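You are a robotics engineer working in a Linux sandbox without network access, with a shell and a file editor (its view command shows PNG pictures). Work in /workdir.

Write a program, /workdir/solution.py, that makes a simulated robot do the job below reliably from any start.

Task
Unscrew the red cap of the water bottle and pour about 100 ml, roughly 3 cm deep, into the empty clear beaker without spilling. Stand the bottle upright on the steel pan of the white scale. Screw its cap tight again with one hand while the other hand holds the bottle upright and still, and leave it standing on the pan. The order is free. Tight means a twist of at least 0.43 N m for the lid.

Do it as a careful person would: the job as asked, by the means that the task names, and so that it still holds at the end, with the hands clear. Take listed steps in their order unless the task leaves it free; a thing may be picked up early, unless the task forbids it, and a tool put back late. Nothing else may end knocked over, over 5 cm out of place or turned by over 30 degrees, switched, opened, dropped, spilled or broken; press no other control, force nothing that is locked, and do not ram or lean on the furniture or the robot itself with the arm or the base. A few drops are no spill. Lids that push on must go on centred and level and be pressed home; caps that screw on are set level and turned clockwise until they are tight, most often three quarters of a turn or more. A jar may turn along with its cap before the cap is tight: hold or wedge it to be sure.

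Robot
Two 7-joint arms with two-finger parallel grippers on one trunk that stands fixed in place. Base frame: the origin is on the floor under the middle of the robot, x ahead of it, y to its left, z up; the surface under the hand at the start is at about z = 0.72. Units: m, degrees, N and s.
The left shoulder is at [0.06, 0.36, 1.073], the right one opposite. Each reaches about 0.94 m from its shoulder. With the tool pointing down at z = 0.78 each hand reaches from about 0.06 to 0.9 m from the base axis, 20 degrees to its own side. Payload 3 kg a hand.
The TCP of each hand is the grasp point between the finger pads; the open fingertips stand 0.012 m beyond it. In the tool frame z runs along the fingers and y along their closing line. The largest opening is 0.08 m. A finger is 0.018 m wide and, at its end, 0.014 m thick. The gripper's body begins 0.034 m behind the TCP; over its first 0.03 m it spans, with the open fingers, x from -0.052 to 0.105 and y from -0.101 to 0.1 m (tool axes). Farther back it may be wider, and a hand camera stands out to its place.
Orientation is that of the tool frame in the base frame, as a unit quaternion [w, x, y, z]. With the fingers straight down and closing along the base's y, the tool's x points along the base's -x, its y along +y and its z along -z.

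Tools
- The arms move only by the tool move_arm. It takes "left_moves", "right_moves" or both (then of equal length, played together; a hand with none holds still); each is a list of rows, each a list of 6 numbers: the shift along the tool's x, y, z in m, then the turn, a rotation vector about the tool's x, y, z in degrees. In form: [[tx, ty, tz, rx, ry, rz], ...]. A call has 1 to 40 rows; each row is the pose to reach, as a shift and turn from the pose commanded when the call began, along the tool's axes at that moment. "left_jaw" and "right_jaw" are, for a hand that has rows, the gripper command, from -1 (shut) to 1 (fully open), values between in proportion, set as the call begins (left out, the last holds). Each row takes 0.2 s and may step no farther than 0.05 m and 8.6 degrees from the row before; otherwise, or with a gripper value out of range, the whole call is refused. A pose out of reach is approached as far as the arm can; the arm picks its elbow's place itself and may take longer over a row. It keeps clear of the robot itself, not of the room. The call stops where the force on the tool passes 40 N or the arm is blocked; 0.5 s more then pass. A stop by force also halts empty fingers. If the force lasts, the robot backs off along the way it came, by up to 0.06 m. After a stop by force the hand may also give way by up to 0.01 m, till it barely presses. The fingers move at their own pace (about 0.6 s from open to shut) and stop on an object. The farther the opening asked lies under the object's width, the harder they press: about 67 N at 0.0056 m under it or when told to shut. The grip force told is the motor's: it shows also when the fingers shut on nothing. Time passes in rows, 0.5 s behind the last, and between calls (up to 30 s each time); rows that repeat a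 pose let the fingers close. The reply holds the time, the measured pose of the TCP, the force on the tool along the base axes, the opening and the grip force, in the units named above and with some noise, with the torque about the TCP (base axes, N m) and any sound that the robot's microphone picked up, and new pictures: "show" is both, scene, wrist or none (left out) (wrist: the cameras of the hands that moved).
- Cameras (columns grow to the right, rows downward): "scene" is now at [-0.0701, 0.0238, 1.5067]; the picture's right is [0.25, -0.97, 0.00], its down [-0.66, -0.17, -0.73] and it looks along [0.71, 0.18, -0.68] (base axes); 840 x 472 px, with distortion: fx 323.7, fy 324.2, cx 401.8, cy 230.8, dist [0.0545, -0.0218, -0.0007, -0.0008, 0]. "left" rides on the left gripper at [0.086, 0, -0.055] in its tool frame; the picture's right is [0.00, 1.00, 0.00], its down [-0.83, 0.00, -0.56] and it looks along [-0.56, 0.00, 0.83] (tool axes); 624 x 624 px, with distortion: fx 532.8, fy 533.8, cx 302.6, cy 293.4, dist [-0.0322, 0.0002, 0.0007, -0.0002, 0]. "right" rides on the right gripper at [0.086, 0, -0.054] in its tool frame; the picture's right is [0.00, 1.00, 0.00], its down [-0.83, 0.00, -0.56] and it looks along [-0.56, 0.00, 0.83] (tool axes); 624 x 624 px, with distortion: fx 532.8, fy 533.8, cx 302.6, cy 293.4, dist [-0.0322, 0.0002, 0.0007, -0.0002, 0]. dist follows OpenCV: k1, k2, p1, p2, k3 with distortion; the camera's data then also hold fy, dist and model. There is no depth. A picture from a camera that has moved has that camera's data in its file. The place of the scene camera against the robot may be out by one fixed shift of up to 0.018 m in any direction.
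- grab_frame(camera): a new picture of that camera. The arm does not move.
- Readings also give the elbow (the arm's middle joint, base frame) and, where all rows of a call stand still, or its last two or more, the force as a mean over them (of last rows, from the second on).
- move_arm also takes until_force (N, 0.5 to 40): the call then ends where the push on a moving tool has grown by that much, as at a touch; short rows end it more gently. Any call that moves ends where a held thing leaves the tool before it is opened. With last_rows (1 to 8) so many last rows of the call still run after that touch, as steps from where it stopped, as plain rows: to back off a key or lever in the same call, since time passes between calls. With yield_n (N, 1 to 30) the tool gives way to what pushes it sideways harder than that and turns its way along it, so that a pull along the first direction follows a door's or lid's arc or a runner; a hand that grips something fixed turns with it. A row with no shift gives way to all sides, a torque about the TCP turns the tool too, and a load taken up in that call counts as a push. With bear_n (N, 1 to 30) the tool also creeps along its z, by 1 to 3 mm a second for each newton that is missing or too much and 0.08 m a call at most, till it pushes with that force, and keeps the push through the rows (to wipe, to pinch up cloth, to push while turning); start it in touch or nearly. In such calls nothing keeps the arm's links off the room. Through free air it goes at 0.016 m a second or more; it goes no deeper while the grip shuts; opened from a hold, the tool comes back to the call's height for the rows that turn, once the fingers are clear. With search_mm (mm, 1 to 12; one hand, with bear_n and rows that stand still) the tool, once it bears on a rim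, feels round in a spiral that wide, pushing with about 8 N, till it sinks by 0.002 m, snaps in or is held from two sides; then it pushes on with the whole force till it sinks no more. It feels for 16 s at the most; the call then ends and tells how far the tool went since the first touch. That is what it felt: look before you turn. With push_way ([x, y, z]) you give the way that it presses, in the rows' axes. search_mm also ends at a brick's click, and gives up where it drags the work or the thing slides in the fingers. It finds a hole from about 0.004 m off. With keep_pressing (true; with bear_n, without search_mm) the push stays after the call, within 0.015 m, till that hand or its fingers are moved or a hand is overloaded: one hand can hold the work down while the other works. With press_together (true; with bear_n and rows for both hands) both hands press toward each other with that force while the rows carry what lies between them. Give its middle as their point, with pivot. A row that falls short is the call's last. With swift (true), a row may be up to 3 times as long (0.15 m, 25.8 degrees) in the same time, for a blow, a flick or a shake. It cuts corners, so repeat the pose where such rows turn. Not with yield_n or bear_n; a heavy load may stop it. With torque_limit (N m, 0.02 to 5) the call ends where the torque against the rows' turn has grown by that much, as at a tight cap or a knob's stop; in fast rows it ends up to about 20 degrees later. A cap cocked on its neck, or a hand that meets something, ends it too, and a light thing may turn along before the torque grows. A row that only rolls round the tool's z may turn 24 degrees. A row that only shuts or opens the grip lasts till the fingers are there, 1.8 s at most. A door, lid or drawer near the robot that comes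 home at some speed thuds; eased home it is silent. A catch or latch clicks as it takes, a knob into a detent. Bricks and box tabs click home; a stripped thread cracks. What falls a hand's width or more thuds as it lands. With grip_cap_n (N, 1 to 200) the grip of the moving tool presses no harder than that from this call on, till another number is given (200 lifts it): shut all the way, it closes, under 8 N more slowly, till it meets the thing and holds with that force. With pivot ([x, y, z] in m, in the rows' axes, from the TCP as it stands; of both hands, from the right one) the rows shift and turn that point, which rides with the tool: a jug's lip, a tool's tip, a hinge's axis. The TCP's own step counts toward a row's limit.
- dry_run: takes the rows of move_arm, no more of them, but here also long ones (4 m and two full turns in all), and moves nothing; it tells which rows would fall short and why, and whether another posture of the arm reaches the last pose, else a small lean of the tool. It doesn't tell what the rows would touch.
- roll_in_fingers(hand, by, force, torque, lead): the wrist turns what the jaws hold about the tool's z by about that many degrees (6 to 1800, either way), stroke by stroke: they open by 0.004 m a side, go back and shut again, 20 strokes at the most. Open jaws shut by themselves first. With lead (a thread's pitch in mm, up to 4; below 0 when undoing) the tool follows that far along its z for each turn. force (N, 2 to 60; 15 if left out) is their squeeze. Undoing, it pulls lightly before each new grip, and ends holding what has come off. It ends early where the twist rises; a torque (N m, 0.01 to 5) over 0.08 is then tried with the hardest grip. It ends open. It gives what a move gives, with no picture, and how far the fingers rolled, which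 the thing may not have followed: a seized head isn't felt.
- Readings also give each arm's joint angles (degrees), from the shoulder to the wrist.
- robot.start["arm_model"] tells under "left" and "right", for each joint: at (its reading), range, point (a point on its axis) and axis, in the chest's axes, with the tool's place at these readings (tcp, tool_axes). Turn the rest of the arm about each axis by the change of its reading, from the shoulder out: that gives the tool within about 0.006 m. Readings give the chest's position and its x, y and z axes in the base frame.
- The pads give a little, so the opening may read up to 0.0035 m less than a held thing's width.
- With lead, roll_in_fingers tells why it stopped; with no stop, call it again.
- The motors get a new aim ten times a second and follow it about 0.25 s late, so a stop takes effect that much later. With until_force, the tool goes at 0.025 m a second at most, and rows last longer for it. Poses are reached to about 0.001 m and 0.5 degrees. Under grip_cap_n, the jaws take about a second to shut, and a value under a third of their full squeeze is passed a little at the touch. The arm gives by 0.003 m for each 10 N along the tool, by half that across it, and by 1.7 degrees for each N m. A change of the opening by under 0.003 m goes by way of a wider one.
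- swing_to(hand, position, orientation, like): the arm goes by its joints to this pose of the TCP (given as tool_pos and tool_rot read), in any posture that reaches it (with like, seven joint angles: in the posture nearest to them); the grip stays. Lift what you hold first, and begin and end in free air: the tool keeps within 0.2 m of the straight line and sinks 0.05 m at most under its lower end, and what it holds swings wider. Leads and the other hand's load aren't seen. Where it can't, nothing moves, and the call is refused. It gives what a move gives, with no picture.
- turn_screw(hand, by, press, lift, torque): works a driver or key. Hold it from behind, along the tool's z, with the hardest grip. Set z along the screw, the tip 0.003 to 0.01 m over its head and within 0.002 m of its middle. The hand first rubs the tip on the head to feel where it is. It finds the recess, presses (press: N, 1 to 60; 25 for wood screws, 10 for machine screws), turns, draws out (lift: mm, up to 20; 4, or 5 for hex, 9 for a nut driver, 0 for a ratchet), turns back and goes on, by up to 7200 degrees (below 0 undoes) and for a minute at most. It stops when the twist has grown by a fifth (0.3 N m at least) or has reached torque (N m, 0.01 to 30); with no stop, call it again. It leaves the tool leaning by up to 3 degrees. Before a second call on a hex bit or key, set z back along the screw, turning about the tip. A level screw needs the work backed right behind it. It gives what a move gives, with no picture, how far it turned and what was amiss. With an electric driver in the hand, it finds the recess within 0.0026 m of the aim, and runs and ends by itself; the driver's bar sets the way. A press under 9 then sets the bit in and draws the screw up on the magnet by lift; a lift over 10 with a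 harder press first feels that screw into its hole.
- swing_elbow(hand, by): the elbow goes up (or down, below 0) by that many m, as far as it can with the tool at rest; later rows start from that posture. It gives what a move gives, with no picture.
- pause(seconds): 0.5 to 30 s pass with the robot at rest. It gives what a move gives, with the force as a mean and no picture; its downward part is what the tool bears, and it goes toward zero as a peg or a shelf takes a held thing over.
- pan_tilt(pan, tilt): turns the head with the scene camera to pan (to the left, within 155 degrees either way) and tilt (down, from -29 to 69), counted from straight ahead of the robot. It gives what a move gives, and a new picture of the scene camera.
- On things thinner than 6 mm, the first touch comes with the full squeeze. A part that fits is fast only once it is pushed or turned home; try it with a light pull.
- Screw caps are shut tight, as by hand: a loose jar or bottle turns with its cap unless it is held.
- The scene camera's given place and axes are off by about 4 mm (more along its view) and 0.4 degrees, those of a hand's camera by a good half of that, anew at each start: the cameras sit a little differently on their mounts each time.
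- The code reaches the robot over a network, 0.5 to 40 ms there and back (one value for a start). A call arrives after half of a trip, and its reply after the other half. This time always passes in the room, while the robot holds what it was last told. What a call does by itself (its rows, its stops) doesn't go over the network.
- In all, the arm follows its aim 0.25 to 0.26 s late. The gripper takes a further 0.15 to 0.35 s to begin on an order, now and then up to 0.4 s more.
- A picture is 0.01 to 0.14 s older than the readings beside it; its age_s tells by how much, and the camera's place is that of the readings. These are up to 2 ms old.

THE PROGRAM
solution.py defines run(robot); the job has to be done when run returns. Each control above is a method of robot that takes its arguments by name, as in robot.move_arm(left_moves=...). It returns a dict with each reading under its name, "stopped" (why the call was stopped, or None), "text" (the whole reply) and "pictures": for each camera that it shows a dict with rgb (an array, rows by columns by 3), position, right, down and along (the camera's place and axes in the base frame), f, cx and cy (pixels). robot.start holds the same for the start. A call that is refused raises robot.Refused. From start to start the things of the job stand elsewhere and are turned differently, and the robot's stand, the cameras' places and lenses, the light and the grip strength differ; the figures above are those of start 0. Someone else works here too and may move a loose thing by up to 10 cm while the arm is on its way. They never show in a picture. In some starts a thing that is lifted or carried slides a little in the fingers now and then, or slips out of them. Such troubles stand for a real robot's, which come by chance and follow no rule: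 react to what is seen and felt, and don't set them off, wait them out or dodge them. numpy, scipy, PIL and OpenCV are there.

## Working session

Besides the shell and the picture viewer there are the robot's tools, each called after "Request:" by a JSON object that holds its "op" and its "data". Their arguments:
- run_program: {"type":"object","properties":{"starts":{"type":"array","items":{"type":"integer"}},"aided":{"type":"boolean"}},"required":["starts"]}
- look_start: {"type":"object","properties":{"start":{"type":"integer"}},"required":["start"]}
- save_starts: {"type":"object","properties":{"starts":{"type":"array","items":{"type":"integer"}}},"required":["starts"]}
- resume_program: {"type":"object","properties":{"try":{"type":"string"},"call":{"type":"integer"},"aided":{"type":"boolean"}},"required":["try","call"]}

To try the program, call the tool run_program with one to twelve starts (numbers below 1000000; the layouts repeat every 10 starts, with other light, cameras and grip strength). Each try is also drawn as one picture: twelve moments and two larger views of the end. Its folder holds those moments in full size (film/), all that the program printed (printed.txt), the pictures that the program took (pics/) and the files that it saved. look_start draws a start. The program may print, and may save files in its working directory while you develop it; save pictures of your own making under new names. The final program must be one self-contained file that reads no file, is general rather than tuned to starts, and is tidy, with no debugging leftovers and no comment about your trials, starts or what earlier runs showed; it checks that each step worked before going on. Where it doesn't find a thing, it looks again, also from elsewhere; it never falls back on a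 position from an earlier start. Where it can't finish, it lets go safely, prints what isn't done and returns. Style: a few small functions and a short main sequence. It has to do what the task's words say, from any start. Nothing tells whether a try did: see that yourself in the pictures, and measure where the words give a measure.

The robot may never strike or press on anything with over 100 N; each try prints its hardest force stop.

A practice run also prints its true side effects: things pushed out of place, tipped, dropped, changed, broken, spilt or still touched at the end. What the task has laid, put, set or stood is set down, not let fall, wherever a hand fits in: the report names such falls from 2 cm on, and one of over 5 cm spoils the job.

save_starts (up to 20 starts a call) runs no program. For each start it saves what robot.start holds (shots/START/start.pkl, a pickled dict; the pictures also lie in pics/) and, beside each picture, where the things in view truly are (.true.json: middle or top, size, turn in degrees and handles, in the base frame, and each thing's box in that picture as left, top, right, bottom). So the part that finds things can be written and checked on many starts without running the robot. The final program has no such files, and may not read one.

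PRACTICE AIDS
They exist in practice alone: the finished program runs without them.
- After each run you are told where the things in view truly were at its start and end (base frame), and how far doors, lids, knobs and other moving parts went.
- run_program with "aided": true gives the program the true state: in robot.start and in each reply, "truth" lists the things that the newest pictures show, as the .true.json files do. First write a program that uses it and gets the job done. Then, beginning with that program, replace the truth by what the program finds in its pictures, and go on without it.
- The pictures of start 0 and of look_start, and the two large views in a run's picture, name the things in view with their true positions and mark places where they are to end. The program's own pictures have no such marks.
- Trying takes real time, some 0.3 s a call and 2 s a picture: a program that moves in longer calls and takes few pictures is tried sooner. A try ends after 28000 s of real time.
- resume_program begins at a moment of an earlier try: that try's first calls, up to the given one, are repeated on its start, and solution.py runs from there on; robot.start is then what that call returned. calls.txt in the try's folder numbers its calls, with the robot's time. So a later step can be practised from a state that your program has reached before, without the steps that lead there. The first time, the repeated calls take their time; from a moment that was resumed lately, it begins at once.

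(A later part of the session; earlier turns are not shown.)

View /tmp/m.png

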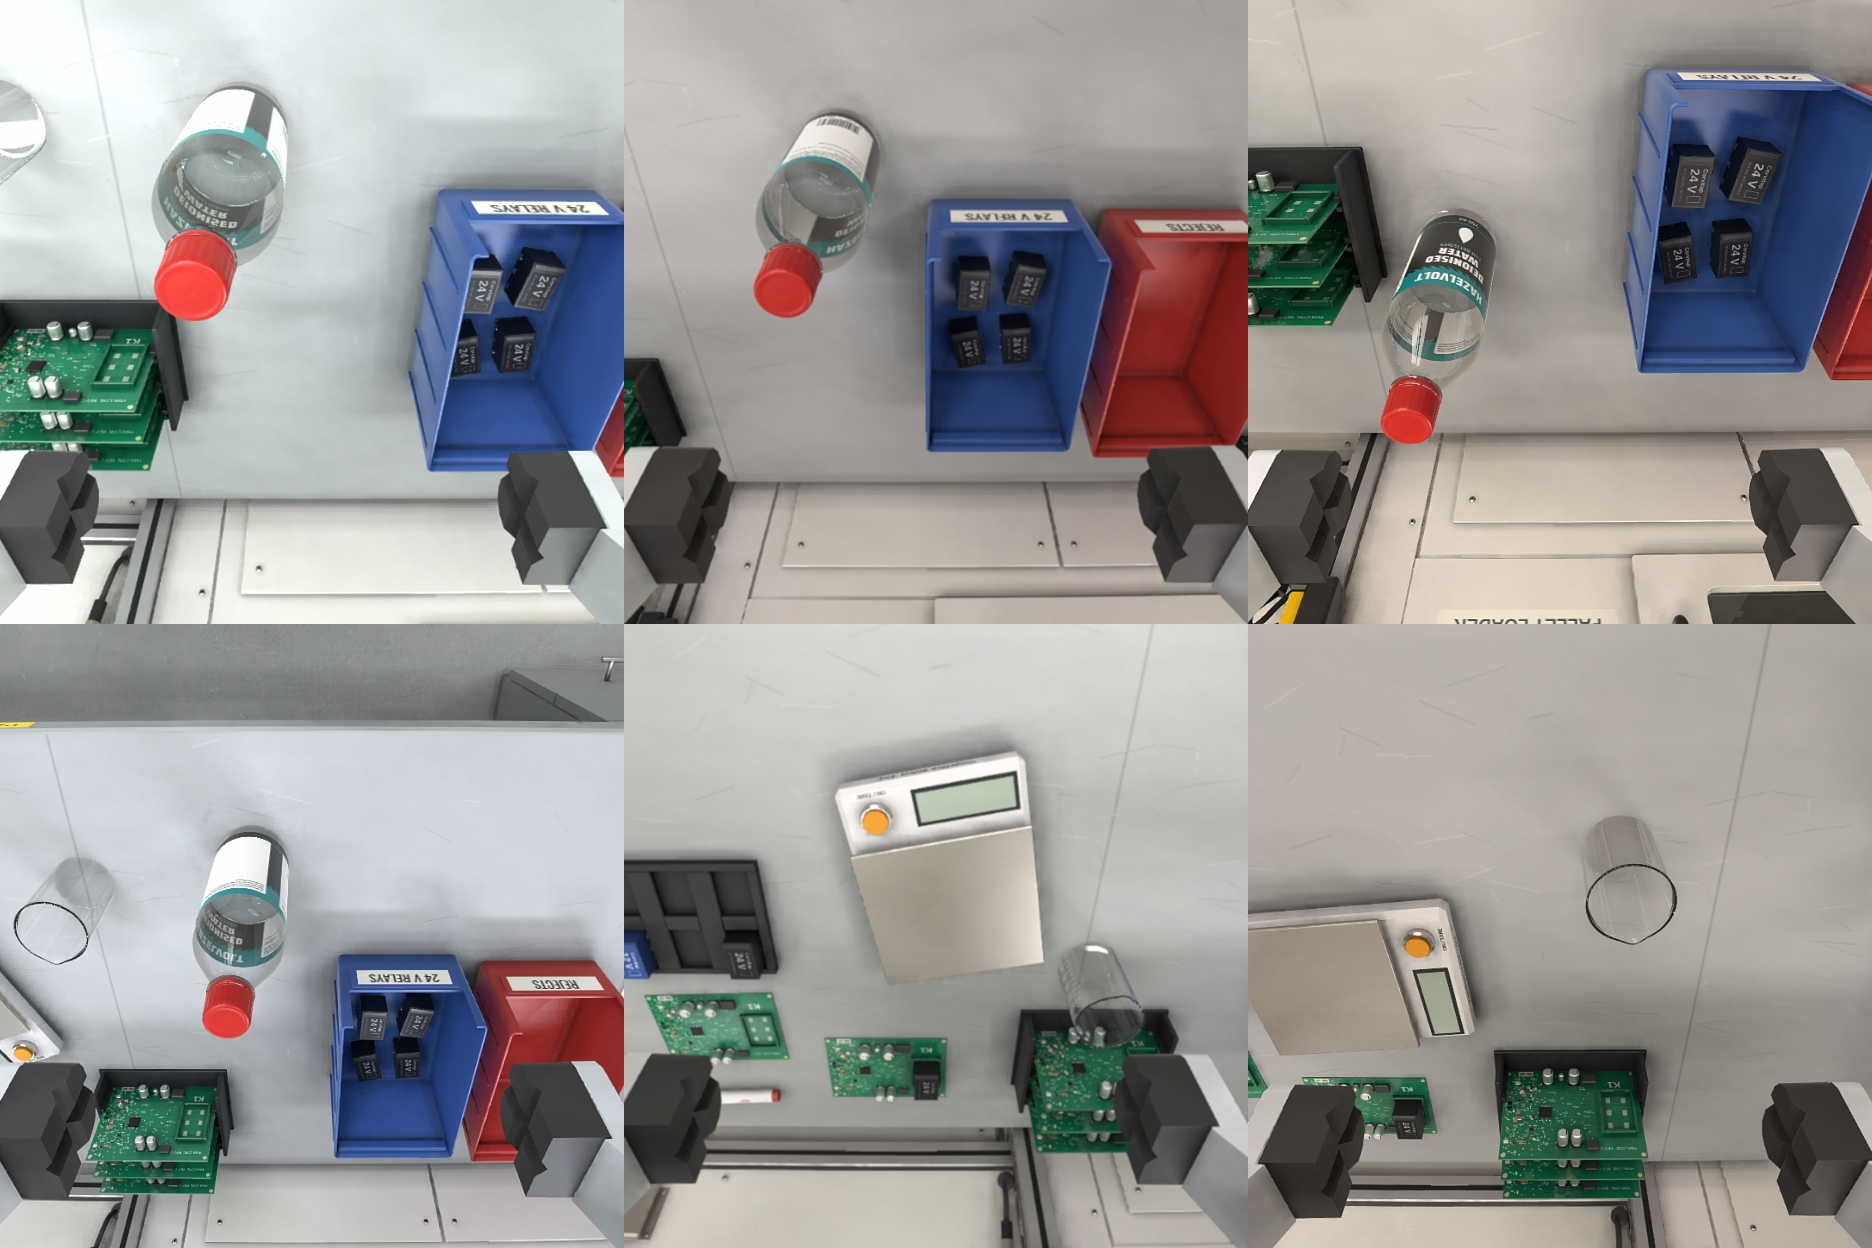

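```bash
mkdir -p /workdir/dev; cd /workdir/dev; cat > kin.py <<'E'
import numpy as np, pickle, json
from scipy.spatial.transform import Rotation as Rot
def rot(axis,deg):
    return Rot.from_rotvec(np.radians(deg)*np.asarray(axis,float)).as_matrix()
class Arm:
    def __init__(s,start,side):
        m=start['arm_model'][side]
        s.at=np.array(m['at']); s.lo,s.hi=np.array(m['range']).T
        c=np.array(start['chest position'])
        s.pt=np.array(m['point'])+c; s.ax=np.array(m['axis']); s.ax/=np.linalg.norm(s.ax,axis=1)[:,None]
        s.tcp=np.array(m['tcp'])+c; s.R=np.array(m['tool_axes']).T
    def fk(s,q):
        R=np.eye(3); t=np.zeros(3); P=[];A=[]
        Rs=Rot.from_rotvec(s.ax*np.radians(q-s.at)[:,None]).as_matrix()
        for i in range(7):
            P.append(R@s.pt[i]+t); A.append(R@s.ax[i])
            t=t+R@(s.pt[i]-Rs[i]@s.pt[i]); R=R@Rs[i]
        return R@s.tcp+t,R@s.R,np.array(P),np.array(A)
    def ik(s,p,R,q,it=60,center=0.0):
        q=np.array(q,float)
        for k in range(it):
            tp,tR,P,A=s.fk(q)
            e=np.r_[p-tp,0.3*Rot.from_matrix(R@tR.T).as_rotvec()]
            J=np.vstack([np.cross(A,tp-P).T,0.3*A.T])
            if np.linalg.norm(e)<2e-4 and (center==0 or k>it//2): break
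            Ji=J.T@np.linalg.inv(J@J.T+1e-4*np.eye(6))
            dq=Ji@e
            if center and k<it*0.5:
                g=1/np.maximum(q-s.lo,3)**2-1/np.maximum(s.hi-q,3)**2
                dq+=(np.eye(7)-Ji@J)@np.clip(center*g,-.1,.1)
            dq=np.degrees(dq); dq*=min(1,20/np.abs(dq).max())
            q=np.clip(q+dq,s.lo+1,s.hi-1)
        return q,np.linalg.norm(e)
    def margin(s,q): return np.minimum(q-s.lo,s.hi-q).min()
def side(h,up=1):
    z=np.array([np.cos(np.radians(h)),np.sin(np.radians(h)),0]); x=np.array([0,0,up*1.])
    return np.c_[x,np.cross(z,x),z]
def layouts():
    L=[]
    for s in range(10):
        t={th['name']:th for th in json.load(open(f'/workdir/shots/{s}/pics/000_scene.true.json'))['things']}
        L.append((np.array(t['deionised water bottle']['centre']),np.array(t['lab beaker']['centre']),np.array(t['top of the scale pan']['top'])))
    return L
E
cat > k1.py <<'E'
from kin import *
np.set_printoptions(precision=2,suppress=True,linewidth=200)
st=pickle.load(open('../shots/0/start.pkl','rb'))
a=Arm(st,'left')
print(a.fk(a.at)[:2])
print(a.fk(np.zeros(7)))
rng=np.random.default_rng(0)
for p in [(0.55,0.21,0.85),(0.393,0.248,0.85),(0.5,-0.2,0.89)]:
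  for h in (0,-30,-60):
    for up in (1,-1):
        sols=[]
        for k in range(25):
            q,e=a.ik(np.array(p),side(h,up),rng.uniform(a.lo,a.hi)*0.8,it=80,center=100)
            if e<1e-3 and not any(np.abs(q-s).max()<25 for s in sols): sols.append(q)
        sols.sort(key=lambda q:-a.margin(q))
        print(p,h,up)
        for q in sols[:4]:
            P=a.fk(q)[2]
            print('    ',q.round(0),round(a.margin(q)),'elbow',P[3],'wrist',P[5])
E
python3 k1.py
```

```text
(array([0.5 , 0.26, 1.11]), array([[-1.,  0., -0.],
       [ 0.,  1.,  0.],
       [ 0.,  0., -1.]]))
(array([-0.03,  0.36,  1.98]), array([[ 1.,  0.,  0.],
       [-0.,  1.,  0.],
       [-0., -0.,  1.]]), array([[ 0.06,  0.36,  1.07],
       [ 0.06,  0.36,  1.07],
       [ 0.06,  0.36,  1.39],
       [ 0.14,  0.36,  1.39],
       [ 0.06,  0.36,  1.77],
       [ 0.06,  0.36,  1.77],
       [-0.03,  0.36,  1.88]]), array([[ 0.,  0., -1.],
       [-0.,  1.,  0.],
       [ 0., -0., -1.],
       [-0.,  1., -0.],
       [-0., -0., -1.],
       [-0.,  1., -0.],
       [-0., -0., -1.]]))
(0.55, 0.21, 0.85) 0 1
     [ -81.  -59.  123.  145. -132.   56.   33.] 29 elbow [0.08 0.06 1.2 ] wrist [0.34 0.16 0.92]
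     [  69.   35.  -35.  148. -142.   76.   13.] 22 elbow [0.19 0.16 1.29] wrist [0.34 0.19 0.94]
     [  38.   28.   -9.  150. -150.   85.    2.] 14 elbow [0.24 0.23 1.32] wrist [0.34 0.21 0.94]
     [ 114.  -82. -124.  150.  152.   87.  -67.] 12 elbow [0.25 0.62 1.07] wrist [0.34 0.29 0.88]
(0.55, 0.21, 0.85) 0 -1
     [ 105.   68.  -60.  143. -130.   48. -141.] 31 elbow [0.05 0.04 1.15] wrist [0.34 0.15 0.92]
     [  26.   27.    2.  150. -153.   88. -182.] 11 elbow [0.25 0.26 1.32] wrist [0.34 0.21 0.94]
     [-63.  77.  56. 151. 156.  90. 118.] 1 elbow [0.27 0.61 1.1 ] wrist [0.34 0.29 0.89]
(0.55, 0.21, 0.85) -30 1
     [-59.  52.  53. 147. 139.  64. -31.] 25 elbow [0.26 0.57 1.23] wrist [0.39 0.35 0.93]
     [ 25.  27. -14. 151. 163.  90.   6.] 1 elbow [0.26 0.29 1.32] wrist [0.37 0.3  0.94]
     [  88.   61.  -54.  151. -163.   90.   48.] 1 elbow [0.14 0.06 1.18] wrist [0.34 0.26 0.91]
(0.55, 0.21, 0.85) -30 -1
     [  89.   63.  -55.  151. -162.   90. -131.] 2 elbow [0.13 0.06 1.18] wrist [0.34 0.26 0.91]
     [  24.   27.  -13.  151.  163.   90. -174.] 1 elbow [0.27 0.29 1.32] wrist [0.37 0.31 0.94]
     [-83.  92.  62. 141. 133.  35. 118.] 1 elbow [0.17 0.66 1.03] wrist [0.41 0.38 0.89]
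     [ 125.  -48. -129.  147.  140.   67. -208.] 1 elbow [0.27 0.55 1.24] wrist [0.39 0.35 0.93]
(0.55, 0.21, 0.85) -60 1
     [ 113.  -60. -121.  137.   94.   42.   -2.] 37 elbow [0.24 0.6  1.2 ] wrist [0.45 0.39 0.94]
     [-42.  39.  36. 138. 106.  67.   2.] 36 elbow [0.28 0.49 1.28] wrist [0.44 0.39 0.94]
     [  4.  31.  -7. 140. 118.  89.  10.] 34 elbow [0.29 0.36 1.3 ] wrist [0.43 0.38 0.94]
     [ -71.   98.   51.  119. -121.  -28. -178.] 1 elbow [0.22 0.63 0.98] wrist [0.45 0.39 0.76]
(0.55, 0.21, 0.85) -60 -1
     [ -10.   31.    7.  140.  114.   83. -173.] 34 elbow [0.29 0.39 1.3 ] wrist [0.44 0.38 0.94]
     [  16.   32.  -19.  141.  122.   94. -168.] 33 elbow [0.29 0.32 1.3 ] wrist [0.43 0.38 0.94]
     [ -40.   38.   34.  139.  106.   68. -177.] 32 elbow [0.28 0.48 1.28] wrist [0.44 0.39 0.94]
     [ -77.   79.   67.  138.   81.   23. -181.] 20 elbow [0.2  0.65 1.1 ] wrist [0.45 0.39 0.94]
(0.393, 0.248, 0.85) 0 1
     [ -54.  -55.  129.  166. -111.   55.   35.] 8 elbow [-0.06  0.09  1.21] wrist [0.19 0.2  0.92]
     [  33.   24.   10.  172. -137.  104.    8.] 2 elbow [0.22 0.24 1.33] wrist [0.19 0.24 0.94]
     [-67.  68.  37. 172. 138. 105. -60.] 2 elbow [0.23 0.63 1.13] wrist [0.19 0.32 0.89]
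     [-157.  -25. -163.  173. -140.  107.    5.] 1 elbow [0.24 0.26 1.33] wrist [0.19 0.24 0.94]
(0.393, 0.248, 0.85) 0 -1
     [ -50.  -60.  127.  166. -110.   50. -143.] 8 elbow [-0.08  0.09  1.19] wrist [0.19 0.19 0.92]
     [ 102.   37.  -40.  169. -119.   77. -154.] 5 elbow [0.06 0.12 1.29] wrist [0.19 0.21 0.93]
     [-82.  79.  34. 170. 127.  92. 109.] 4 elbow [0.15 0.67 1.07] wrist [0.19 0.33 0.88]
     [-157.  -25. -163.  173. -140.  107. -175.] 1 elbow [0.24 0.26 1.33] wrist [0.19 0.24 0.94]
(0.393, 0.248, 0.85) -30 1
     [  90.  -60. -131.  168.  117.   59.  -44.] 6 elbow [0.12 0.66 1.19] wrist [0.24 0.4  0.91]
     [-76.  47.  45. 169. 122.  72. -37.] 5 elbow [0.18 0.61 1.24] wrist [0.24 0.4  0.92]
(0.393, 0.248, 0.85) -30 -1
     [ -50.   32.   32.  172.  131.   90. -206.] 2 elbow [0.24 0.51 1.3 ] wrist [0.23 0.38 0.93]
     [ 110.   63.  -38.  172. -134.   94. -123.] 2 elbow [0.   0.05 1.16] wrist [0.18 0.29 0.9 ]
(0.393, 0.248, 0.85) -60 1
     [  85.  -61. -120.  162.   79.   37.   -6.] 12 elbow [0.1  0.66 1.19] wrist [0.3  0.43 0.94]
     [-22.  24.   4. 162. 102.  89.  -6.] 12 elbow [0.25 0.43 1.33] wrist [0.3  0.43 0.94]
     [ 14.  27. -26. 162. 109. 103.  -3.] 12 elbow [0.27 0.35 1.32] wrist [0.29 0.43 0.94]
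     [-127.  -47.  127.  165.  128.  128.   10.] 9 elbow [0.27 0.19 1.25] wrist [0.28 0.42 0.94]
(0.393, 0.248, 0.85) -60 -1
     [ -65.   34.   41.  161.   94.   69. -189.] 13 elbow [0.2  0.54 1.3 ] wrist [0.3  0.43 0.94]
     [  91.  -53. -123.  161.   84.   46. -188.] 13 elbow [0.13 0.64 1.23] wrist [0.3  0.43 0.94]
     [  35.   34.  -43.  163.  116.  115. -178.] 11 elbow [0.28 0.27 1.3 ] wrist [0.29 0.43 0.94]
     [  72.  -81. -120.  165.   56.   17. -173.] 9 elbow [0.03 0.68 1.08] wrist [0.28 0.42 0.94]
(0.5, -0.2, 0.89) 0 1
     [  78.   46.  -15.  101. -104.   69.  -30.] 53 elbow [0.14 0.09 1.23] wrist [ 0.29 -0.16  0.97]
     [  57.   46.   11.  102. -116.   82.  -33.] 48 elbow [0.2  0.12 1.24] wrist [ 0.29 -0.15  0.96]
     [103.  58. -47. 100. -84.  49. -28.] 41 elbow [0.05 0.06 1.19] wrist [ 0.29 -0.16  0.97]
     [-71. -65. 125. 101. -76.  42. -30.] 34 elbow [0.02 0.05 1.16] wrist [ 0.29 -0.16  0.97]
(0.5, -0.2, 0.89) 0 -1
(0.5, -0.2, 0.89) -30 1
     [ -70.  -62.  123.  108. -132.   39.   16.] 32 elbow [0.02 0.05 1.18] wrist [ 0.31 -0.12  0.97]
     [  91.   45.  -35.  111. -139.   53.    1.] 25 elbow [0.1  0.09 1.25] wrist [ 0.32 -0.1   0.98]
     [  49.   38.    9.  114. -151.   68.  -18.] 13 elbow [0.22 0.16 1.27] wrist [ 0.33 -0.07  0.97]
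     [-153.  -43. -148.  115. -159.   73.  -29.] 5 elbow [0.28 0.2  1.26] wrist [ 0.34 -0.06  0.97]
(0.5, -0.2, 0.89) -30 -1
     [ 107.   58.  -53.  109. -133.   42. -168.] 31 elbow [0.04 0.06 1.2 ] wrist [ 0.31 -0.11  0.98]
     [ -66.  -68.  118.  107. -130.   34. -159.] 31 elbow [0.   0.05 1.15] wrist [ 0.31 -0.12  0.97]
     [  82.   42.  -25.  112. -142.   57. -184.] 22 elbow [0.13 0.1  1.26] wrist [ 0.32 -0.09  0.98]
     [-14.  97.  73. 116. 162.  75. 102.] 2 elbow [0.38 0.36 1.01] wrist [ 0.36 -0.02  0.91]
(0.5, -0.2, 0.89) -60 1
     [ -0.  55.  51. 113. 155.  51. -26.] 9 elbow [0.35 0.3  1.21] wrist [ 0.43 -0.    0.97]
(0.5, -0.2, 0.89) -60 -1
     [-19.  92.  74. 108. 149.  34. 118.] 1 elbow [0.38 0.39 1.04] wrist [0.46 0.02 0.93]
     [ -63.  -83.  112.  115. -163.   60. -117.] 1 elbow [-0.02  0.04  1.08] wrist [ 0.33 -0.06  0.93]
```

```bash
cd /workdir/dev; cat > lib.py <<'E'
import numpy as np, cv2, pickle
from scipy.spatial.transform import Rotation as Rot
np.set_printoptions(precision=4,suppress=True,linewidth=200)
UP=np.array([0,0,1.])
def rot(axis,deg): return Rot.from_rotvec(np.radians(deg)*np.asarray(axis,float)).as_matrix()
def side(h,up=1):
    z=np.array([np.cos(np.radians(h)),np.sin(np.radians(h)),0]); x=np.array([0,0,up*1.])
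    return np.c_[x,np.cross(z,x),z]
def down(yaw): return rot(UP,yaw)@np.diag([-1.,1,-1])
def quat(R): return np.roll(Rot.from_matrix(R).as_quat(),1).tolist()
class Bot:
    def __init__(s,robot): s.r=robot; s.now=robot.start; s.n=0
    def call(s,name,**k):
        s.now=getattr(s.r,name)(**k); s.n+=1
        return s.now
    def pose(s,h):
        return np.array(s.now[h+'_tool_pos']),Rot.from_quat(np.roll(s.now[h+'_tool_rot'],-1)).as_matrix()
    def rows(s,h,poses):
        p0,R0=s.pose(h)
        return [np.r_[R0.T@(p-p0),np.degrees(Rot.from_matrix(R0.T@R).as_rotvec())].tolist() for p,R in poses]
    def go(s,h,p=None,R=None,step=0.03,turn=7,jaw=None,**k):
        p0,R0=s.pose(h); p=p0 if p is None else np.array(p); R=R0 if R is None else R
        rv=Rot.from_matrix(R0.T@R).as_rotvec()
        n=max(1,int(np.ceil(max(np.linalg.norm(p-p0)/step,np.degrees(np.linalg.norm(rv))/turn))))
        poses=[(p0+(p-p0)*t,R0@Rot.from_rotvec(rv*t).as_matrix()) for t in np.arange(1,n+1)/n]
        if jaw is not None: k[h+'_jaw']=jaw
        for i in range(0,n,40):
            r=s.call('move_arm',**{h+'_moves':s.rows(h,poses[i:i+40])},**k)
            if r['stopped']: print('STOP',r['stopped']); break
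        return r
    def jaw(s,h,v,**k): return s.call('move_arm',**{h+'_moves':[[0]*6],h+'_jaw':v},**k)
    def pic(s,c):
        r=s.r.grab_frame(camera=c); return r['pictures'][c]
    def show(s,h,tag=''):
        r=s.now
        print(tag,'t',r['clock'],h,r[h+'_tool_pos'],'F',r[h+'_wrist_force'],'T',r[h+'_torque'],'w',r[h+'_gripper_width'],r[h+'_grip_force'],'q',r[h+'_joint angles'],'stop',r['stopped'])
def truth(r,name):
    t=r['truth']
    if isinstance(t,dict): t=t.get('things',t)
    for th in t:
        if th['name']==name: return th
E
cat > e1.py <<'E'
def run(robot):
    b=Bot(robot)
    print(str(robot.start['truth'])[:600])
    B=np.array([0.548,0.213,0.72])
    R=side(-60)
    r=b.call('swing_to',hand='left',position=(B+UP*0.30-R[:,2]*0.2).tolist(),orientation=quat(R),like=[-30,30,30,138,106,67,2])
    print(r['text']); print(r.keys())
    b.pic('left'); b.pic('scene')
    b.go('left',B+UP*0.2-R[:,2]*0.15); b.show('left'); b.pic('left')
    b.go('left',B+UP*0.12-R[:,2]*0.10); b.show('left'); b.pic('left'); b.pic('scene')
    for t in (0.5,1,2,2,5,5,10,10,30,30):
        r=b.call('pause',seconds=t); b.show('left',str(t))
    print(r['text'])
    b.go('left',B+UP*0.12-R[:,2]*0.005,step=0.01,until_force=4); b.show('left'); b.pic('left')
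    r=b.jaw('left',-1); b.show('left'); print(r['text'])
    b.call('pause',seconds=2); b.show('left'); b.pic('left')
    p,_=b.pose('left')
    b.go('left',p+UP*0.01,step=0.005); b.show('left')
    for t in (0.5,1,2,2,5,5,10,10):
        r=b.call('pause',seconds=t); b.show('left',str(t))
    b.pic('scene'); b.pic('right')
    b.go('left',p,step=0.005); b.show('left')
    b.jaw('left',1)
    b.go('left',p-R[:,2]*0.1)
E
cat lib.py e1.py > ../solution.py
```

```text
(no output)
```

Request:
{"op": "run_program", "data": {"starts": [0], "aided": true}}

```text
start 0: the program ran to its end; ended at 158 s after 37 calls; force stops 0; side effects: none; picture: runs/002_start0/film.png
truly, at the start (base frame, m): deionised water bottle middle [0.548, 0.213, 0.841], turned 55.0 degrees; lab beaker middle [0.543, 0.015, 0.767], turned 140.0 degrees; top of the scale pan top [0.489, -0.196, 0.76], turned 95.0 degrees; lid middle [0.548, 0.213, 0.955], turned 55.0 degrees; scale tare button middle [0.594, -0.134, 0.759], slid to -0.0 (shut 0.0, open 0.004); scale pan middle [0.489, -0.196, 0.757], slid to 0.0002 (shut 0.0, open 0.004); counting scale middle [0.519, -0.193, 0.738], turned 95.0 degrees; relay middle [0.69, 0.429, 0.739], turned -92.0 degrees
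truly, at the end (base frame, m): deionised water bottle middle [0.549, 0.213, 0.841], turned 55.0 degrees; lab beaker middle [0.543, 0.015, 0.767], turned 140.0 degrees; top of the scale pan top [0.489, -0.196, 0.76], turned 95.0 degrees; lid middle [0.549, 0.213, 0.955], turned 55.0 degrees; relay middle [0.69, 0.429, 0.739], turned -92.0 degrees; relay middle [0.685, 0.483, 0.739], turned -100.0 degrees; stock bin middle [0.715, 0.455, 0.782], turned -90.0 degrees; relay middle [0.77, 0.427, 0.739], turned -76.0 degrees; relay middle [0.765, 0.481, 0.739], turned -84.0 degrees; circuit board middle [0.747, 0.04, 0.784], turned -90.0 degrees; scale tare button middle [0.594, -0.134, 0.759], slid to -0.0 (shut 0.0, open 0.004); circuit board middle [0.787, 0.04, 0.784], turned -90.0 degrees; reject bin middle [0.725, 0.63, 0.782], turned -90.0 degrees; scale pan middle [0.489, -0.196, 0.757], slid to 0.0002 (shut 0.0, open 0.004); board rack middle [0.792, 0.04, 0.745], turned -90.0 degrees; counting scale middle [0.519, -0.193, 0.738], turned 95.0 degrees
truly, parts that move: scale tare button slides from 0 (shut) to 4 (open) mm: -0 at the start, -0 to -0 on the way, -0 at the end; scale pan slides from 0 (shut) to 4 (open) mm: 0.2 at the start, 0.2 to 0.2 on the way, 0.2 at the end
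 0.8411]
left_tool_rot: [0.354, 0.612, -0.354, 0.612]
left_wrist_force: [-0.2, 0.7, 0.6]
left_mean force: [0.08, -0.07, 0.0]
left_torque: [-0.01, 0.01, 0.0]
left_gripper_width: 0.0686
left_grip_force: 66.7
left_joint angles: [-18.4, 33.1, 12.7, 139.3, 111.3, 80.6, 5.2]
left_elbow: [0.2945, 0.4189, 1.2912]
right_tool_pos: [0.534, -0.09, 1.1548]
right_tool_rot: [0.0, 0.0, 1.0, 0.0]
right_wrist_force: [-0.4, -0.3, 0.6]
right_mean force: [0.08, 0.06, -0.05]
right_torque: [0.0, 0.01, -0.02]
right_gripper_width: 0.08
right_grip_force: 0.0
right_joint angles: [23.3, -3.0, 6.2, 109.7, 0.3, 73.3, 29.4]
right_elbow: [0.1182, -0.3244, 1.3934]
left joints allow a turn about the tool's z of: [220.0, -110.0]
chest position: [-0.0, 0.0001, 1.0731]
chest axes: [[1.0, 0.0, 0.0], [0.0, 1.0, 0.0], [0.0, 0.0, 1.0]]
head pan, tilt: [14.3, 43.0]
 t 114.4 left [0.5454, 0.2176, 0.8411] F [1.0, -0.4, 0.2] T [-0.02, -0.03, 0.0] w 0.0686 66.5 q [-18.4, 33.1, 12.7, 139.3, 111.3, 80.6, 5.2] stop None
 t 115.6 left [0.545, 0.2179, 0.851] F [0.3, -0.1, -3.3] T [0.04, 0.0, 0.04] w 0.0686 66.6 q [-18.5, 31.2, 13.0, 140.3, 111.5, 80.3, 6.1] stop None
0.5 t 116.6 left [0.545, 0.2179, 0.8509] F [-0.3, 0.3, -3.2] T [-0.01, 0.01, -0.01] w 0.0686 66.6 q [-18.5, 31.2, 13.0, 140.2, 111.5, 80.4, 6.1] stop None
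1 t 118.1 left [0.545, 0.2179, 0.8509] F [0.5, 0.3, -3.5] T [-0.01, 0.0, -0.01] w 0.0686 66.6 q [-18.5, 31.2, 13.0, 140.2, 111.5, 80.4, 6.1] stop None
2 t 120.6 left [0.545, 0.2179, 0.8509] F [0.5, 1.0, -3.4] T [0.04, 0.03, 0.0] w 0.0686 66.4 q [-18.5, 31.2, 13.0, 140.2, 111.5, 80.4, 6.1] stop None
2 t 123.1 left [0.545, 0.2179, 0.8509] F [0.6, -0.4, -2.1] T [0.01, 0.02, -0.02] w 0.0686 66.7 q [-18.5, 31.2, 13.0, 140.2, 111.5, 80.4, 6.1] stop None
5 t 128.6 left [0.545, 0.2179, 0.8509] F [0.1, -0.8, -3.3] T [-0.02, -0.02, 0.03] w 0.0686 67.0 q [-18.5, 31.2, 13.0, 140.2, 111.5, 80.4, 6.1] stop None
5 t 134.1 left [0.545, 0.2179, 0.8509] F [0.1, -0.1, -3.5] T [0.03, 0.02, -0.01] w 0.0686 66.9 q [-18.5, 31.2, 13.0, 140.2, 111.5, 80.4, 6.1] stop None
10 t 144.6 left [0.545, 0.2179, 0.8509] F [0.1, 0.4, -3.3] T [0.04, 0.01, 0.01] w 0.0686 66.7 q [-18.5, 31.2, 13.0, 140.2, 111.5, 80.4, 6.1] stop None
10 t 155.1 left [0.545, 0.2179, 0.8509] F [-0.4, 0.4, -3.6] T [0.03, 0.0, 0.02] w 0.0686 66.6 q [-18.5, 31.2, 13.0, 140.2, 111.5, 80.4, 6.1] stop None
 t 156.1 left [0.5462, 0.2176, 0.841] F [0.2, -0.1, -1.1] T [-0.05, -0.04, 0.0] w 0.0686 66.8 q [-18.4, 33.1, 12.7, 139.1, 111.3, 80.5, 5.2] stop None
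```

```bash
cd /workdir/runs/002_start0; ls . pics; head -c 2500 printed.txt; grep "^[0-9. ]* t " printed.txt | head -20 | cut -c1-170; cat > /workdir/dev/mont.py <<'E'
import sys,cv2,numpy as np
out=sys.argv[1]; n=int(sys.argv[2]); sc=float(sys.argv[3]); ims=[cv2.imread(f) for f in sys.argv[4:]]
H=max(i.shape[0] for i in ims); W=max(i.shape[1] for i in ims)
ims=[cv2.copyMakeBorder(i,0,H-i.shape[0],0,W-i.shape[1],0) for i in ims]
while len(ims)%n: ims.append(ims[0]*0)
m=np.vstack([np.hstack(ims[k:k+n]) for k in range(0,len(ims),n)])
cv2.imwrite(out,cv2.resize(m,None,fx=sc,fy=sc,interpolation=cv2.INTER_AREA if sc<1 else cv2.INTER_CUBIC))
E
python3 /workdir/dev/mont.py /tmp/m.png 3 1 $(ls pics/*left.png | tail -5) $(ls pics/*right.png | tail -1)
```

```text
.:
calls.txt
film
film.png
pics
printed.txt
solution.py

pics:
000_left.json
000_left.png
000_right.json
000_right.png
000_scene.json
000_scene.png
002_left.json
002_left.png
003_scene.json
003_scene.png
005_left.json
005_left.png
007_left.json
007_left.png
008_scene.json
008_scene.png
027_left.json
027_left.png
031_left.json
031_left.png
045_scene.json
045_scene.png
046_right.json
046_right.png
[{'name': 'deionised water bottle', 'centre': [0.548, 0.213, 0.841], 'size': [0.076, 0.076, 0.243], 'yaw': 55.0, 'tilt': 0, 'foot_top_z': [0.72, 0.963]}, {'name': 'lab beaker', 'centre': [0.543, 0.015, 0.767], 'size': [0.075, 0.071, 0.095], 'yaw': 140.0, 'tilt': 0, 'foot_top_z': [0.72, 0.815]}, {'name': 'top of the scale pan', 'top': [0.489, -0.196, 0.76], 'size': [0.164, 0.154], 'yaw': 95.0}, {'name': 'lid', 'centre': [0.548, 0.213, 0.955], 'size': [0.035, 0.035, 0.022], 'yaw': 55.0, 'tilt': 0, 'foot_top_z': [0.944, 0.966]}, {'name': 'scale tare button', 'centre': [0.594, -0.134, 0.759], 'han
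clock: 2.8
left_tool_pos: [0.4484, 0.3867, 1.0199]
left_tool_rot: [0.351, 0.613, -0.355, 0.613]
left_wrist_force: [-0.1, 1.4, 0.3]
left_torque: [0.03, 0.0, -0.02]
left_gripper_width: 0.0797
left_grip_force: 0.1
left_joint angles: [-31.9, -5.4, -4.7, 156.7, 84.0, 92.6, 28.3]
left_elbow: [0.1001, 0.3948, 1.394]
right_tool_pos: [0.5341, -0.09, 1.1548]
right_tool_rot: [0.0, 0.0, 1.0, 0.0]
right_wrist_force: [0.2, 0.1, 0.2]
right_torque: [0.03, -0.01, -0.02]
right_gripper_width: 0.08
right_grip_force: 0.1
right_joint angles: [23.3, -3.0, 6.2, 109.7, 0.3, 73.3, 29.4]
right_elbow: [0.1174, -0.326, 1.3933]
chest position: [-0.0, 0.0001, 1.0731]
chest axes: [[1.0, 0.0001, 0.0], [-0.0001, 1.0, 0.0], [0.0, 0.0, 1.0]]
head pan, tilt: [14.3, 43.0]
dict_keys(['stopped', 'text', 'clock', 'left_tool_pos', 'left_tool_rot', 'left_wrist_force', 'left_torque', 'left_gripper_width', 'left_grip_force', 'left_joint angles', 'left_elbow', 'right_tool_pos', 'right_tool_rot', 'right_wrist_force', 'right_torque', 'right_gripper_width', 'right_grip_force', 'right_joint angles', 'right_elbow', 'chest position', 'chest axes', 'head pan, tilt', 'truth', 'pictures'])
 t 4.1 left [0.4701, 0.3422, 0.9206] F [-1.0, 0.0, 0.4] T [-0.03, 0.04, 0.01] w 0.0797 0.1 q [-27.2, 14.0, -0.5, 152.5, 92.2, 89.7, 13.4] stop None
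 t 5.5 left [0.5002, 0.2993, 0.8381] F [-0.5, 0.3, -0.1] T [0.03, 0.02, -0.02] w 0.0797 0.0 q [-24.9, 31.4, 5.3, 143.7, 99.2, 86.5, 4.5] stop None
0.5 t 6.6 left [0.5003, 0.2996, 0.8381] F [-0.3, -0.6, -0.7] T [0.0, 0.0, 0.0] w 0.0797 0.1 q [-24.9, 31.3, 5.3, 143.7, 99.3, 86.4, 4.6] stop None
1 t 8.1 left [0.5003, 0.2996, 0.8381] F [0.5, 0.1, -0.4] T [0.01, -0.03, -0.02] w 0.0797 0.1 q [-24.9, 31.3, 5.3, 143.7, 99.3, 86.4, 4.6] stop None
2 t 10.6 left [0.5003, 0.2996, 0.8381] F [-0.7, -0.1, -1.1] T [0.0, -0.04, 0.0] w 0.0797 0.2 q [-24.9, 31.3, 5.3, 143.7, 99.3, 86.4, 4.6] stop None
2 t 13. t 4.1 left [0.4701, 0.3422, 0.9206] F [-1.0, 0.0, 0.4] T [-0.03, 0.04, 0.01] w 0.0797 0.1 q [-27.2, 14.0, -0.5, 152.5, 92.2, 89.7, 13.4] stop None
 t 5.5 left [0.5002, 0.2993, 0.8381] F [-0.5, 0.3, -0.1] T [0.03, 0.02, -0.02] w 0.0797 0.0 q [-24.9, 31.4, 5.3, 143.7, 99.2, 86.5, 4.5] stop None
0.5 t 6.6 left [0.5003, 0.2996, 0.8381] F [-0.3, -0.6, -0.7] T [0.0, 0.0, 0.0] w 0.0797 0.1 q [-24.9, 31.3, 5.3, 143.7, 99.3, 86.4, 4.6] stop None
1 t 8.1 left [0.5003, 0.2996, 0.8381] F [0.5, 0.1, -0.4] T [0.01, -0.03, -0.02] w 0.0797 0.1 q [-24.9, 31.3, 5.3, 143.7, 99.3, 86.4, 4.6] stop None
2 t 10.6 left [0.5003, 0.2996, 0.8381] F [-0.7, -0.1, -1.1] T [0.0, -0.04, 0.0] w 0.0797 0.2 q [-24.9, 31.3, 5.3, 143.7, 99.3, 86.4, 4.6] stop None
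2 t 13.1 left [0.5003, 0.2996, 0.8381] F [-1.1, -0.1, -0.4] T [0.06, 0.0, 0.02] w 0.0797 0.0 q [-24.9, 31.3, 5.3, 143.7, 99.3, 86.4, 4.6] stop None
5 t 18.6 left [0.5003, 0.2996, 0.8381] F [-0.4, 0.0, -0.3] T [-0.01, -0.01, -0.02] w 0.0797 0.1 q [-24.9, 31.3, 5.3, 143.7, 99.3, 86.4, 4.6] stop None
5 t 24.1 left [0.5003, 0.2996, 0.8381] F [0.2, 0.3, -0.5] T [0.0, 0.01, -0.02] w 0.0797 0.0 q [-24.9, 31.3, 5.3, 143.7, 99.3, 86.4, 4.6] stop None
10 t 34.6 left [0.5003, 0.2996, 0.8381] F [0.4, -1.0, 0.5] T [0.01, -0.01, -0.01] w 0.0797 0.0 q [-24.9, 31.3, 5.3, 143.7, 99.3, 86.4, 4.6] stop None
10 t 45.1 left [0.5003, 0.2996, 0.8381] F [0.5, -0.4, -0.5] T [-0.01, 0.0, -0.01] w 0.0797 0.1 q [-24.9, 31.3, 5.3, 143.7, 99.3, 86.4, 4.6] stop None
30 t 75.6 left [0.5003, 0.2996, 0.8381] F [0.2, 0.6, 0.2] T [-0.01, 0.0, -0.01] w 0.0797 0.0 q [-24.9, 31.3, 5.3, 143.7, 99.3, 86.4, 4.6] stop None
30 t 106.1 left [0.5003, 0.2996, 0.8381] F [0.7, -0.1, -0.5] T [0.0, 0.0, 0.01] w 0.0797 0.1 q [-24.9, 31.3, 5.3, 143.7, 99.3, 86.4, 4.6] stop None
 t 110.4 left [0.5453, 0.2176, 0.841] F [0.9, -0.4, 0.0] T [-0.02, 0.0, -0.03] w 0.0797 0.0 q [-18.3, 33.1, 12.7, 139.3, 111.3, 80.5, 5.1] stop None
 t 111.9 left [0.5454, 0.2176, 0.8411] F [-0.2, 0.7, 0.6] T [-0.01, 0.01, 0.0] w 0.0686 66.7 q [-18.4, 33.1, 12.7, 139.3, 111.3, 80.6, 5.2] stop None
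 t 114.4 left [0.5454, 0.2176, 0.8411] F [1.0, -0.4, 0.2] T [-0.02, -0.03, 0.0] w 0.0686 66.5 q [-18.4, 33.1, 12.7, 139.3, 111.3, 80.6, 5.2] stop None
 t 115.6 left [0.545, 0.2179, 0.851] F [0.3, -0.1, -3.3] T [0.04, 0.0, 0.04] w 0.0686 66.6 q [-18.5, 31.2, 13.0, 140.3, 111.5, 80.3, 6.1] stop None
0.5 t 116.6 left [0.545, 0.2179, 0.8509] F [-0.3, 0.3, -3.2] T [-0.01, 0.01, -0.01] w 0.0686 66.6 q [-18.5, 31.2, 13.0, 140.2, 111.5, 80.4, 6.1] stop None
1 t 118.1 left [0.545, 0.2179, 0.8509] F [0.5, 0.3, -3.5] T [-0.01, 0.0, -0.01] w 0.0686 66.6 q [-18.5, 31.2, 13.0, 140.2, 111.5, 80.4, 6.1] stop None
2 t 120.6 left [0.545, 0.2179, 0.8509] F [0.5, 1.0, -3.4] T [0.04, 0.03, 0.0] w 0.0686 66.4 q [-18.5, 31.2, 13.0, 140.2, 111.5, 80.4, 6.1] stop None
2 t 123.1 left [0.545, 0.2179, 0.8509] F [0.6, -0.4, -2.1] T [0.01, 0.02, -0.02] w 0.0686 66.7 q [-18.5, 31.2, 13.0, 140.2, 111.5, 80.4, 6.1] stop None
```

View /tmp/m.png

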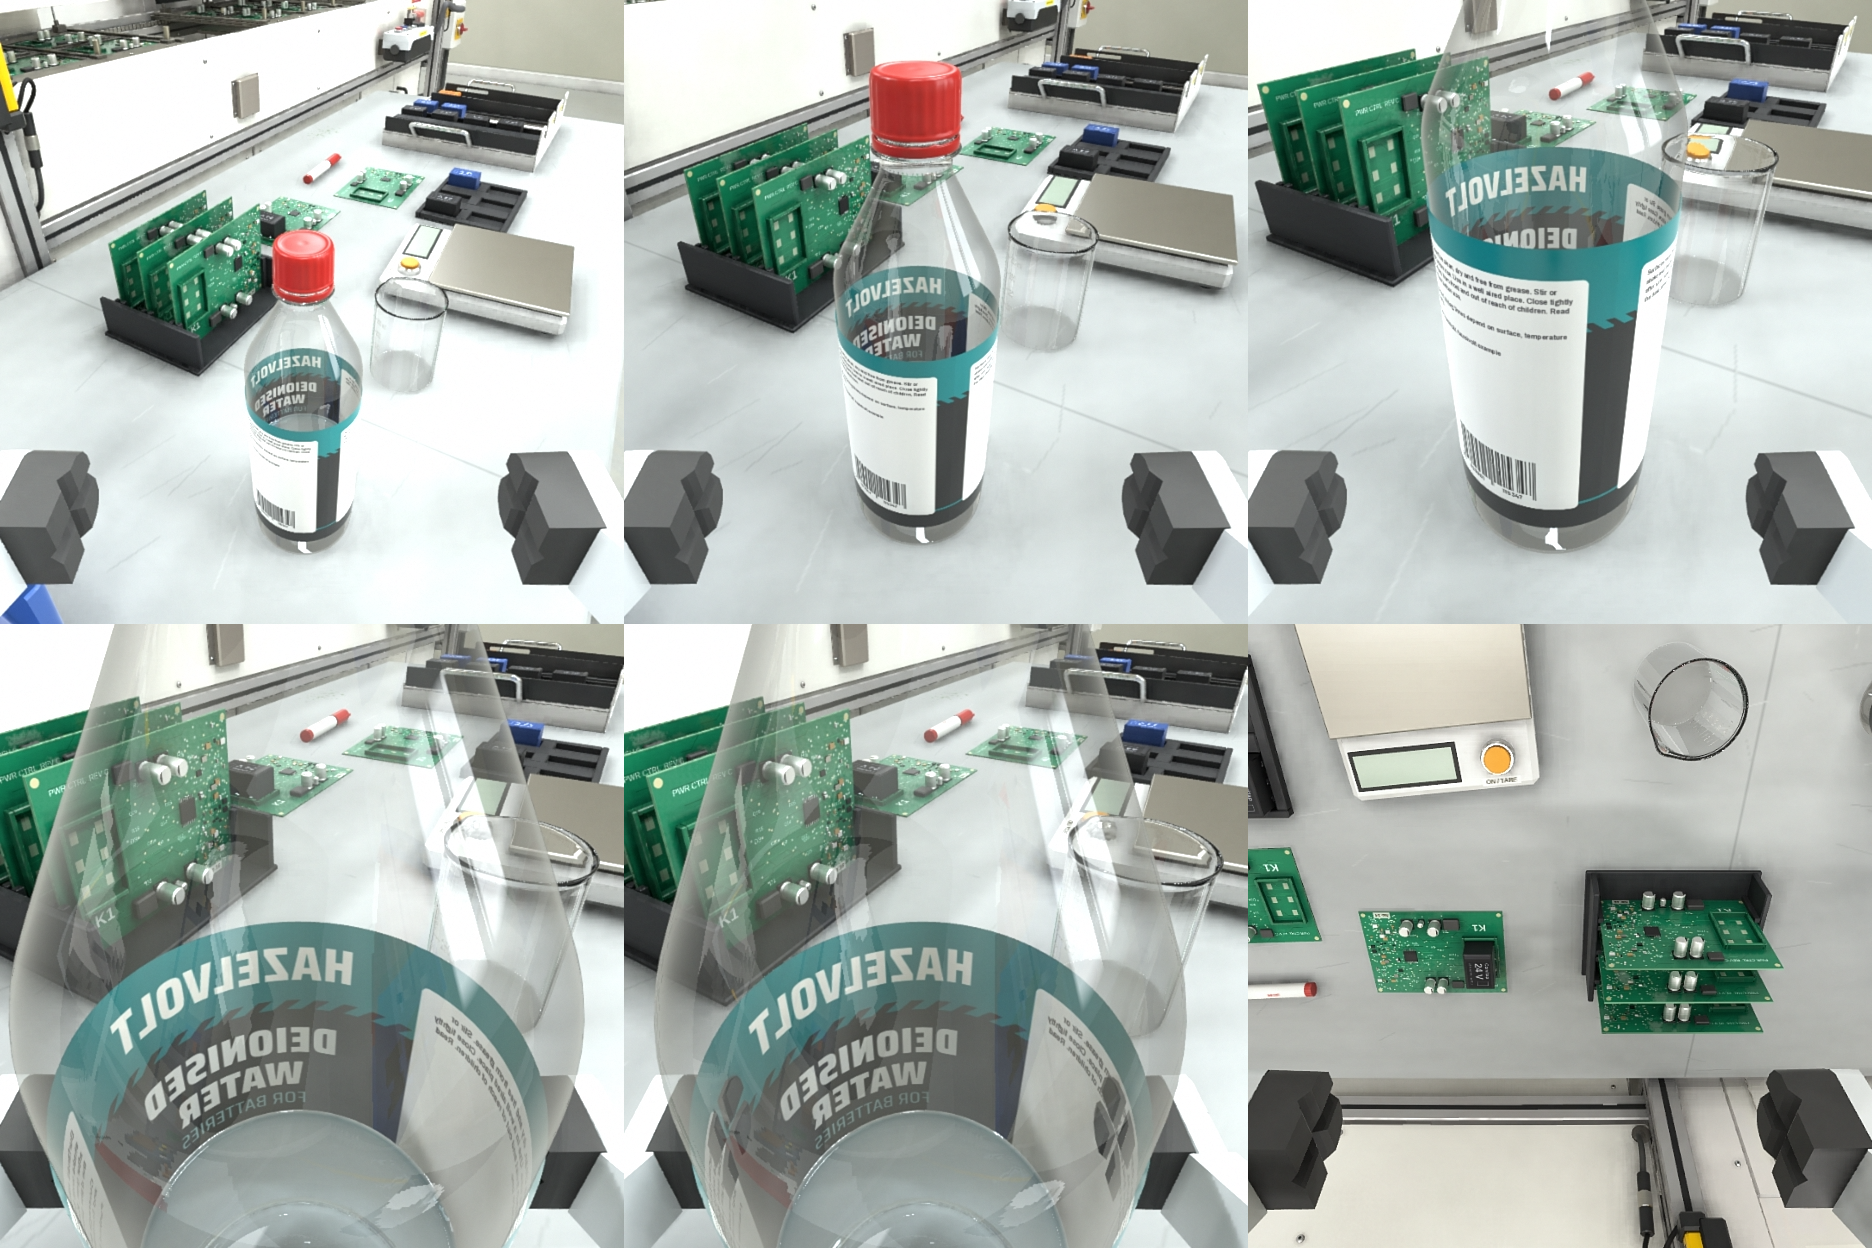

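```bash
cd /workdir/dev; python3 - <<'E'
s=open('lib.py').read()
s=s.replace("""'F',r[h+'_wrist_force'],""","""'F',r.get(h+'_mean force',r[h+'_wrist_force']),""")
s+='''
def brief(r):
    return ' | '.join(l for l in r['text'].split('\\n') if not l.startswith(('left_','right_','chest','head pan')))
'''
open('lib.py','w').write(s)
E
cat > e2.py <<'E'
def run(robot):
    b=Bot(robot)
    B=np.array([0.548,0.213,0.72]); K=np.array([0.543,0.015,0.815])
    R=side(-50)
    r=b.call('swing_to',hand='left',position=(B+UP*0.30-R[:,2]*0.15).tolist(),orientation=quat(R),like=[-30,30,30,138,106,67,2])
    b.go('left',B+UP*0.11-R[:,2]*0.10)
    for t in (1,1,1,3,3,3,10,10,10):
        r=b.call('pause',seconds=t); print(t,r['left_mean force'])
    b.go('left',B+UP*0.11-R[:,2]*0.005,step=0.01); b.show('left')
    r=b.jaw('left',-1); b.show('left')
    D=down(45)
    b.go('right',B+UP*0.33,D); b.show('right'); b.pic('right')
    b.go('right',B+UP*0.28,D); b.show('right'); b.pic('right')
    b.go('right',B+UP*0.238,D,step=0.01,jaw=0.3); b.show('right'); b.pic('right')
    b.jaw('right',-1); b.show('right'); b.pic('right'); b.pic('scene')
    r=b.call('roll_in_fingers',hand='right',by=-900,force=50,torque=2,lead=-3); print(brief(r)); b.show('right'); b.pic('right')
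    print(r['truth'])
E
cat lib.py e2.py > ../solution.py
```

```text
(no output)
```

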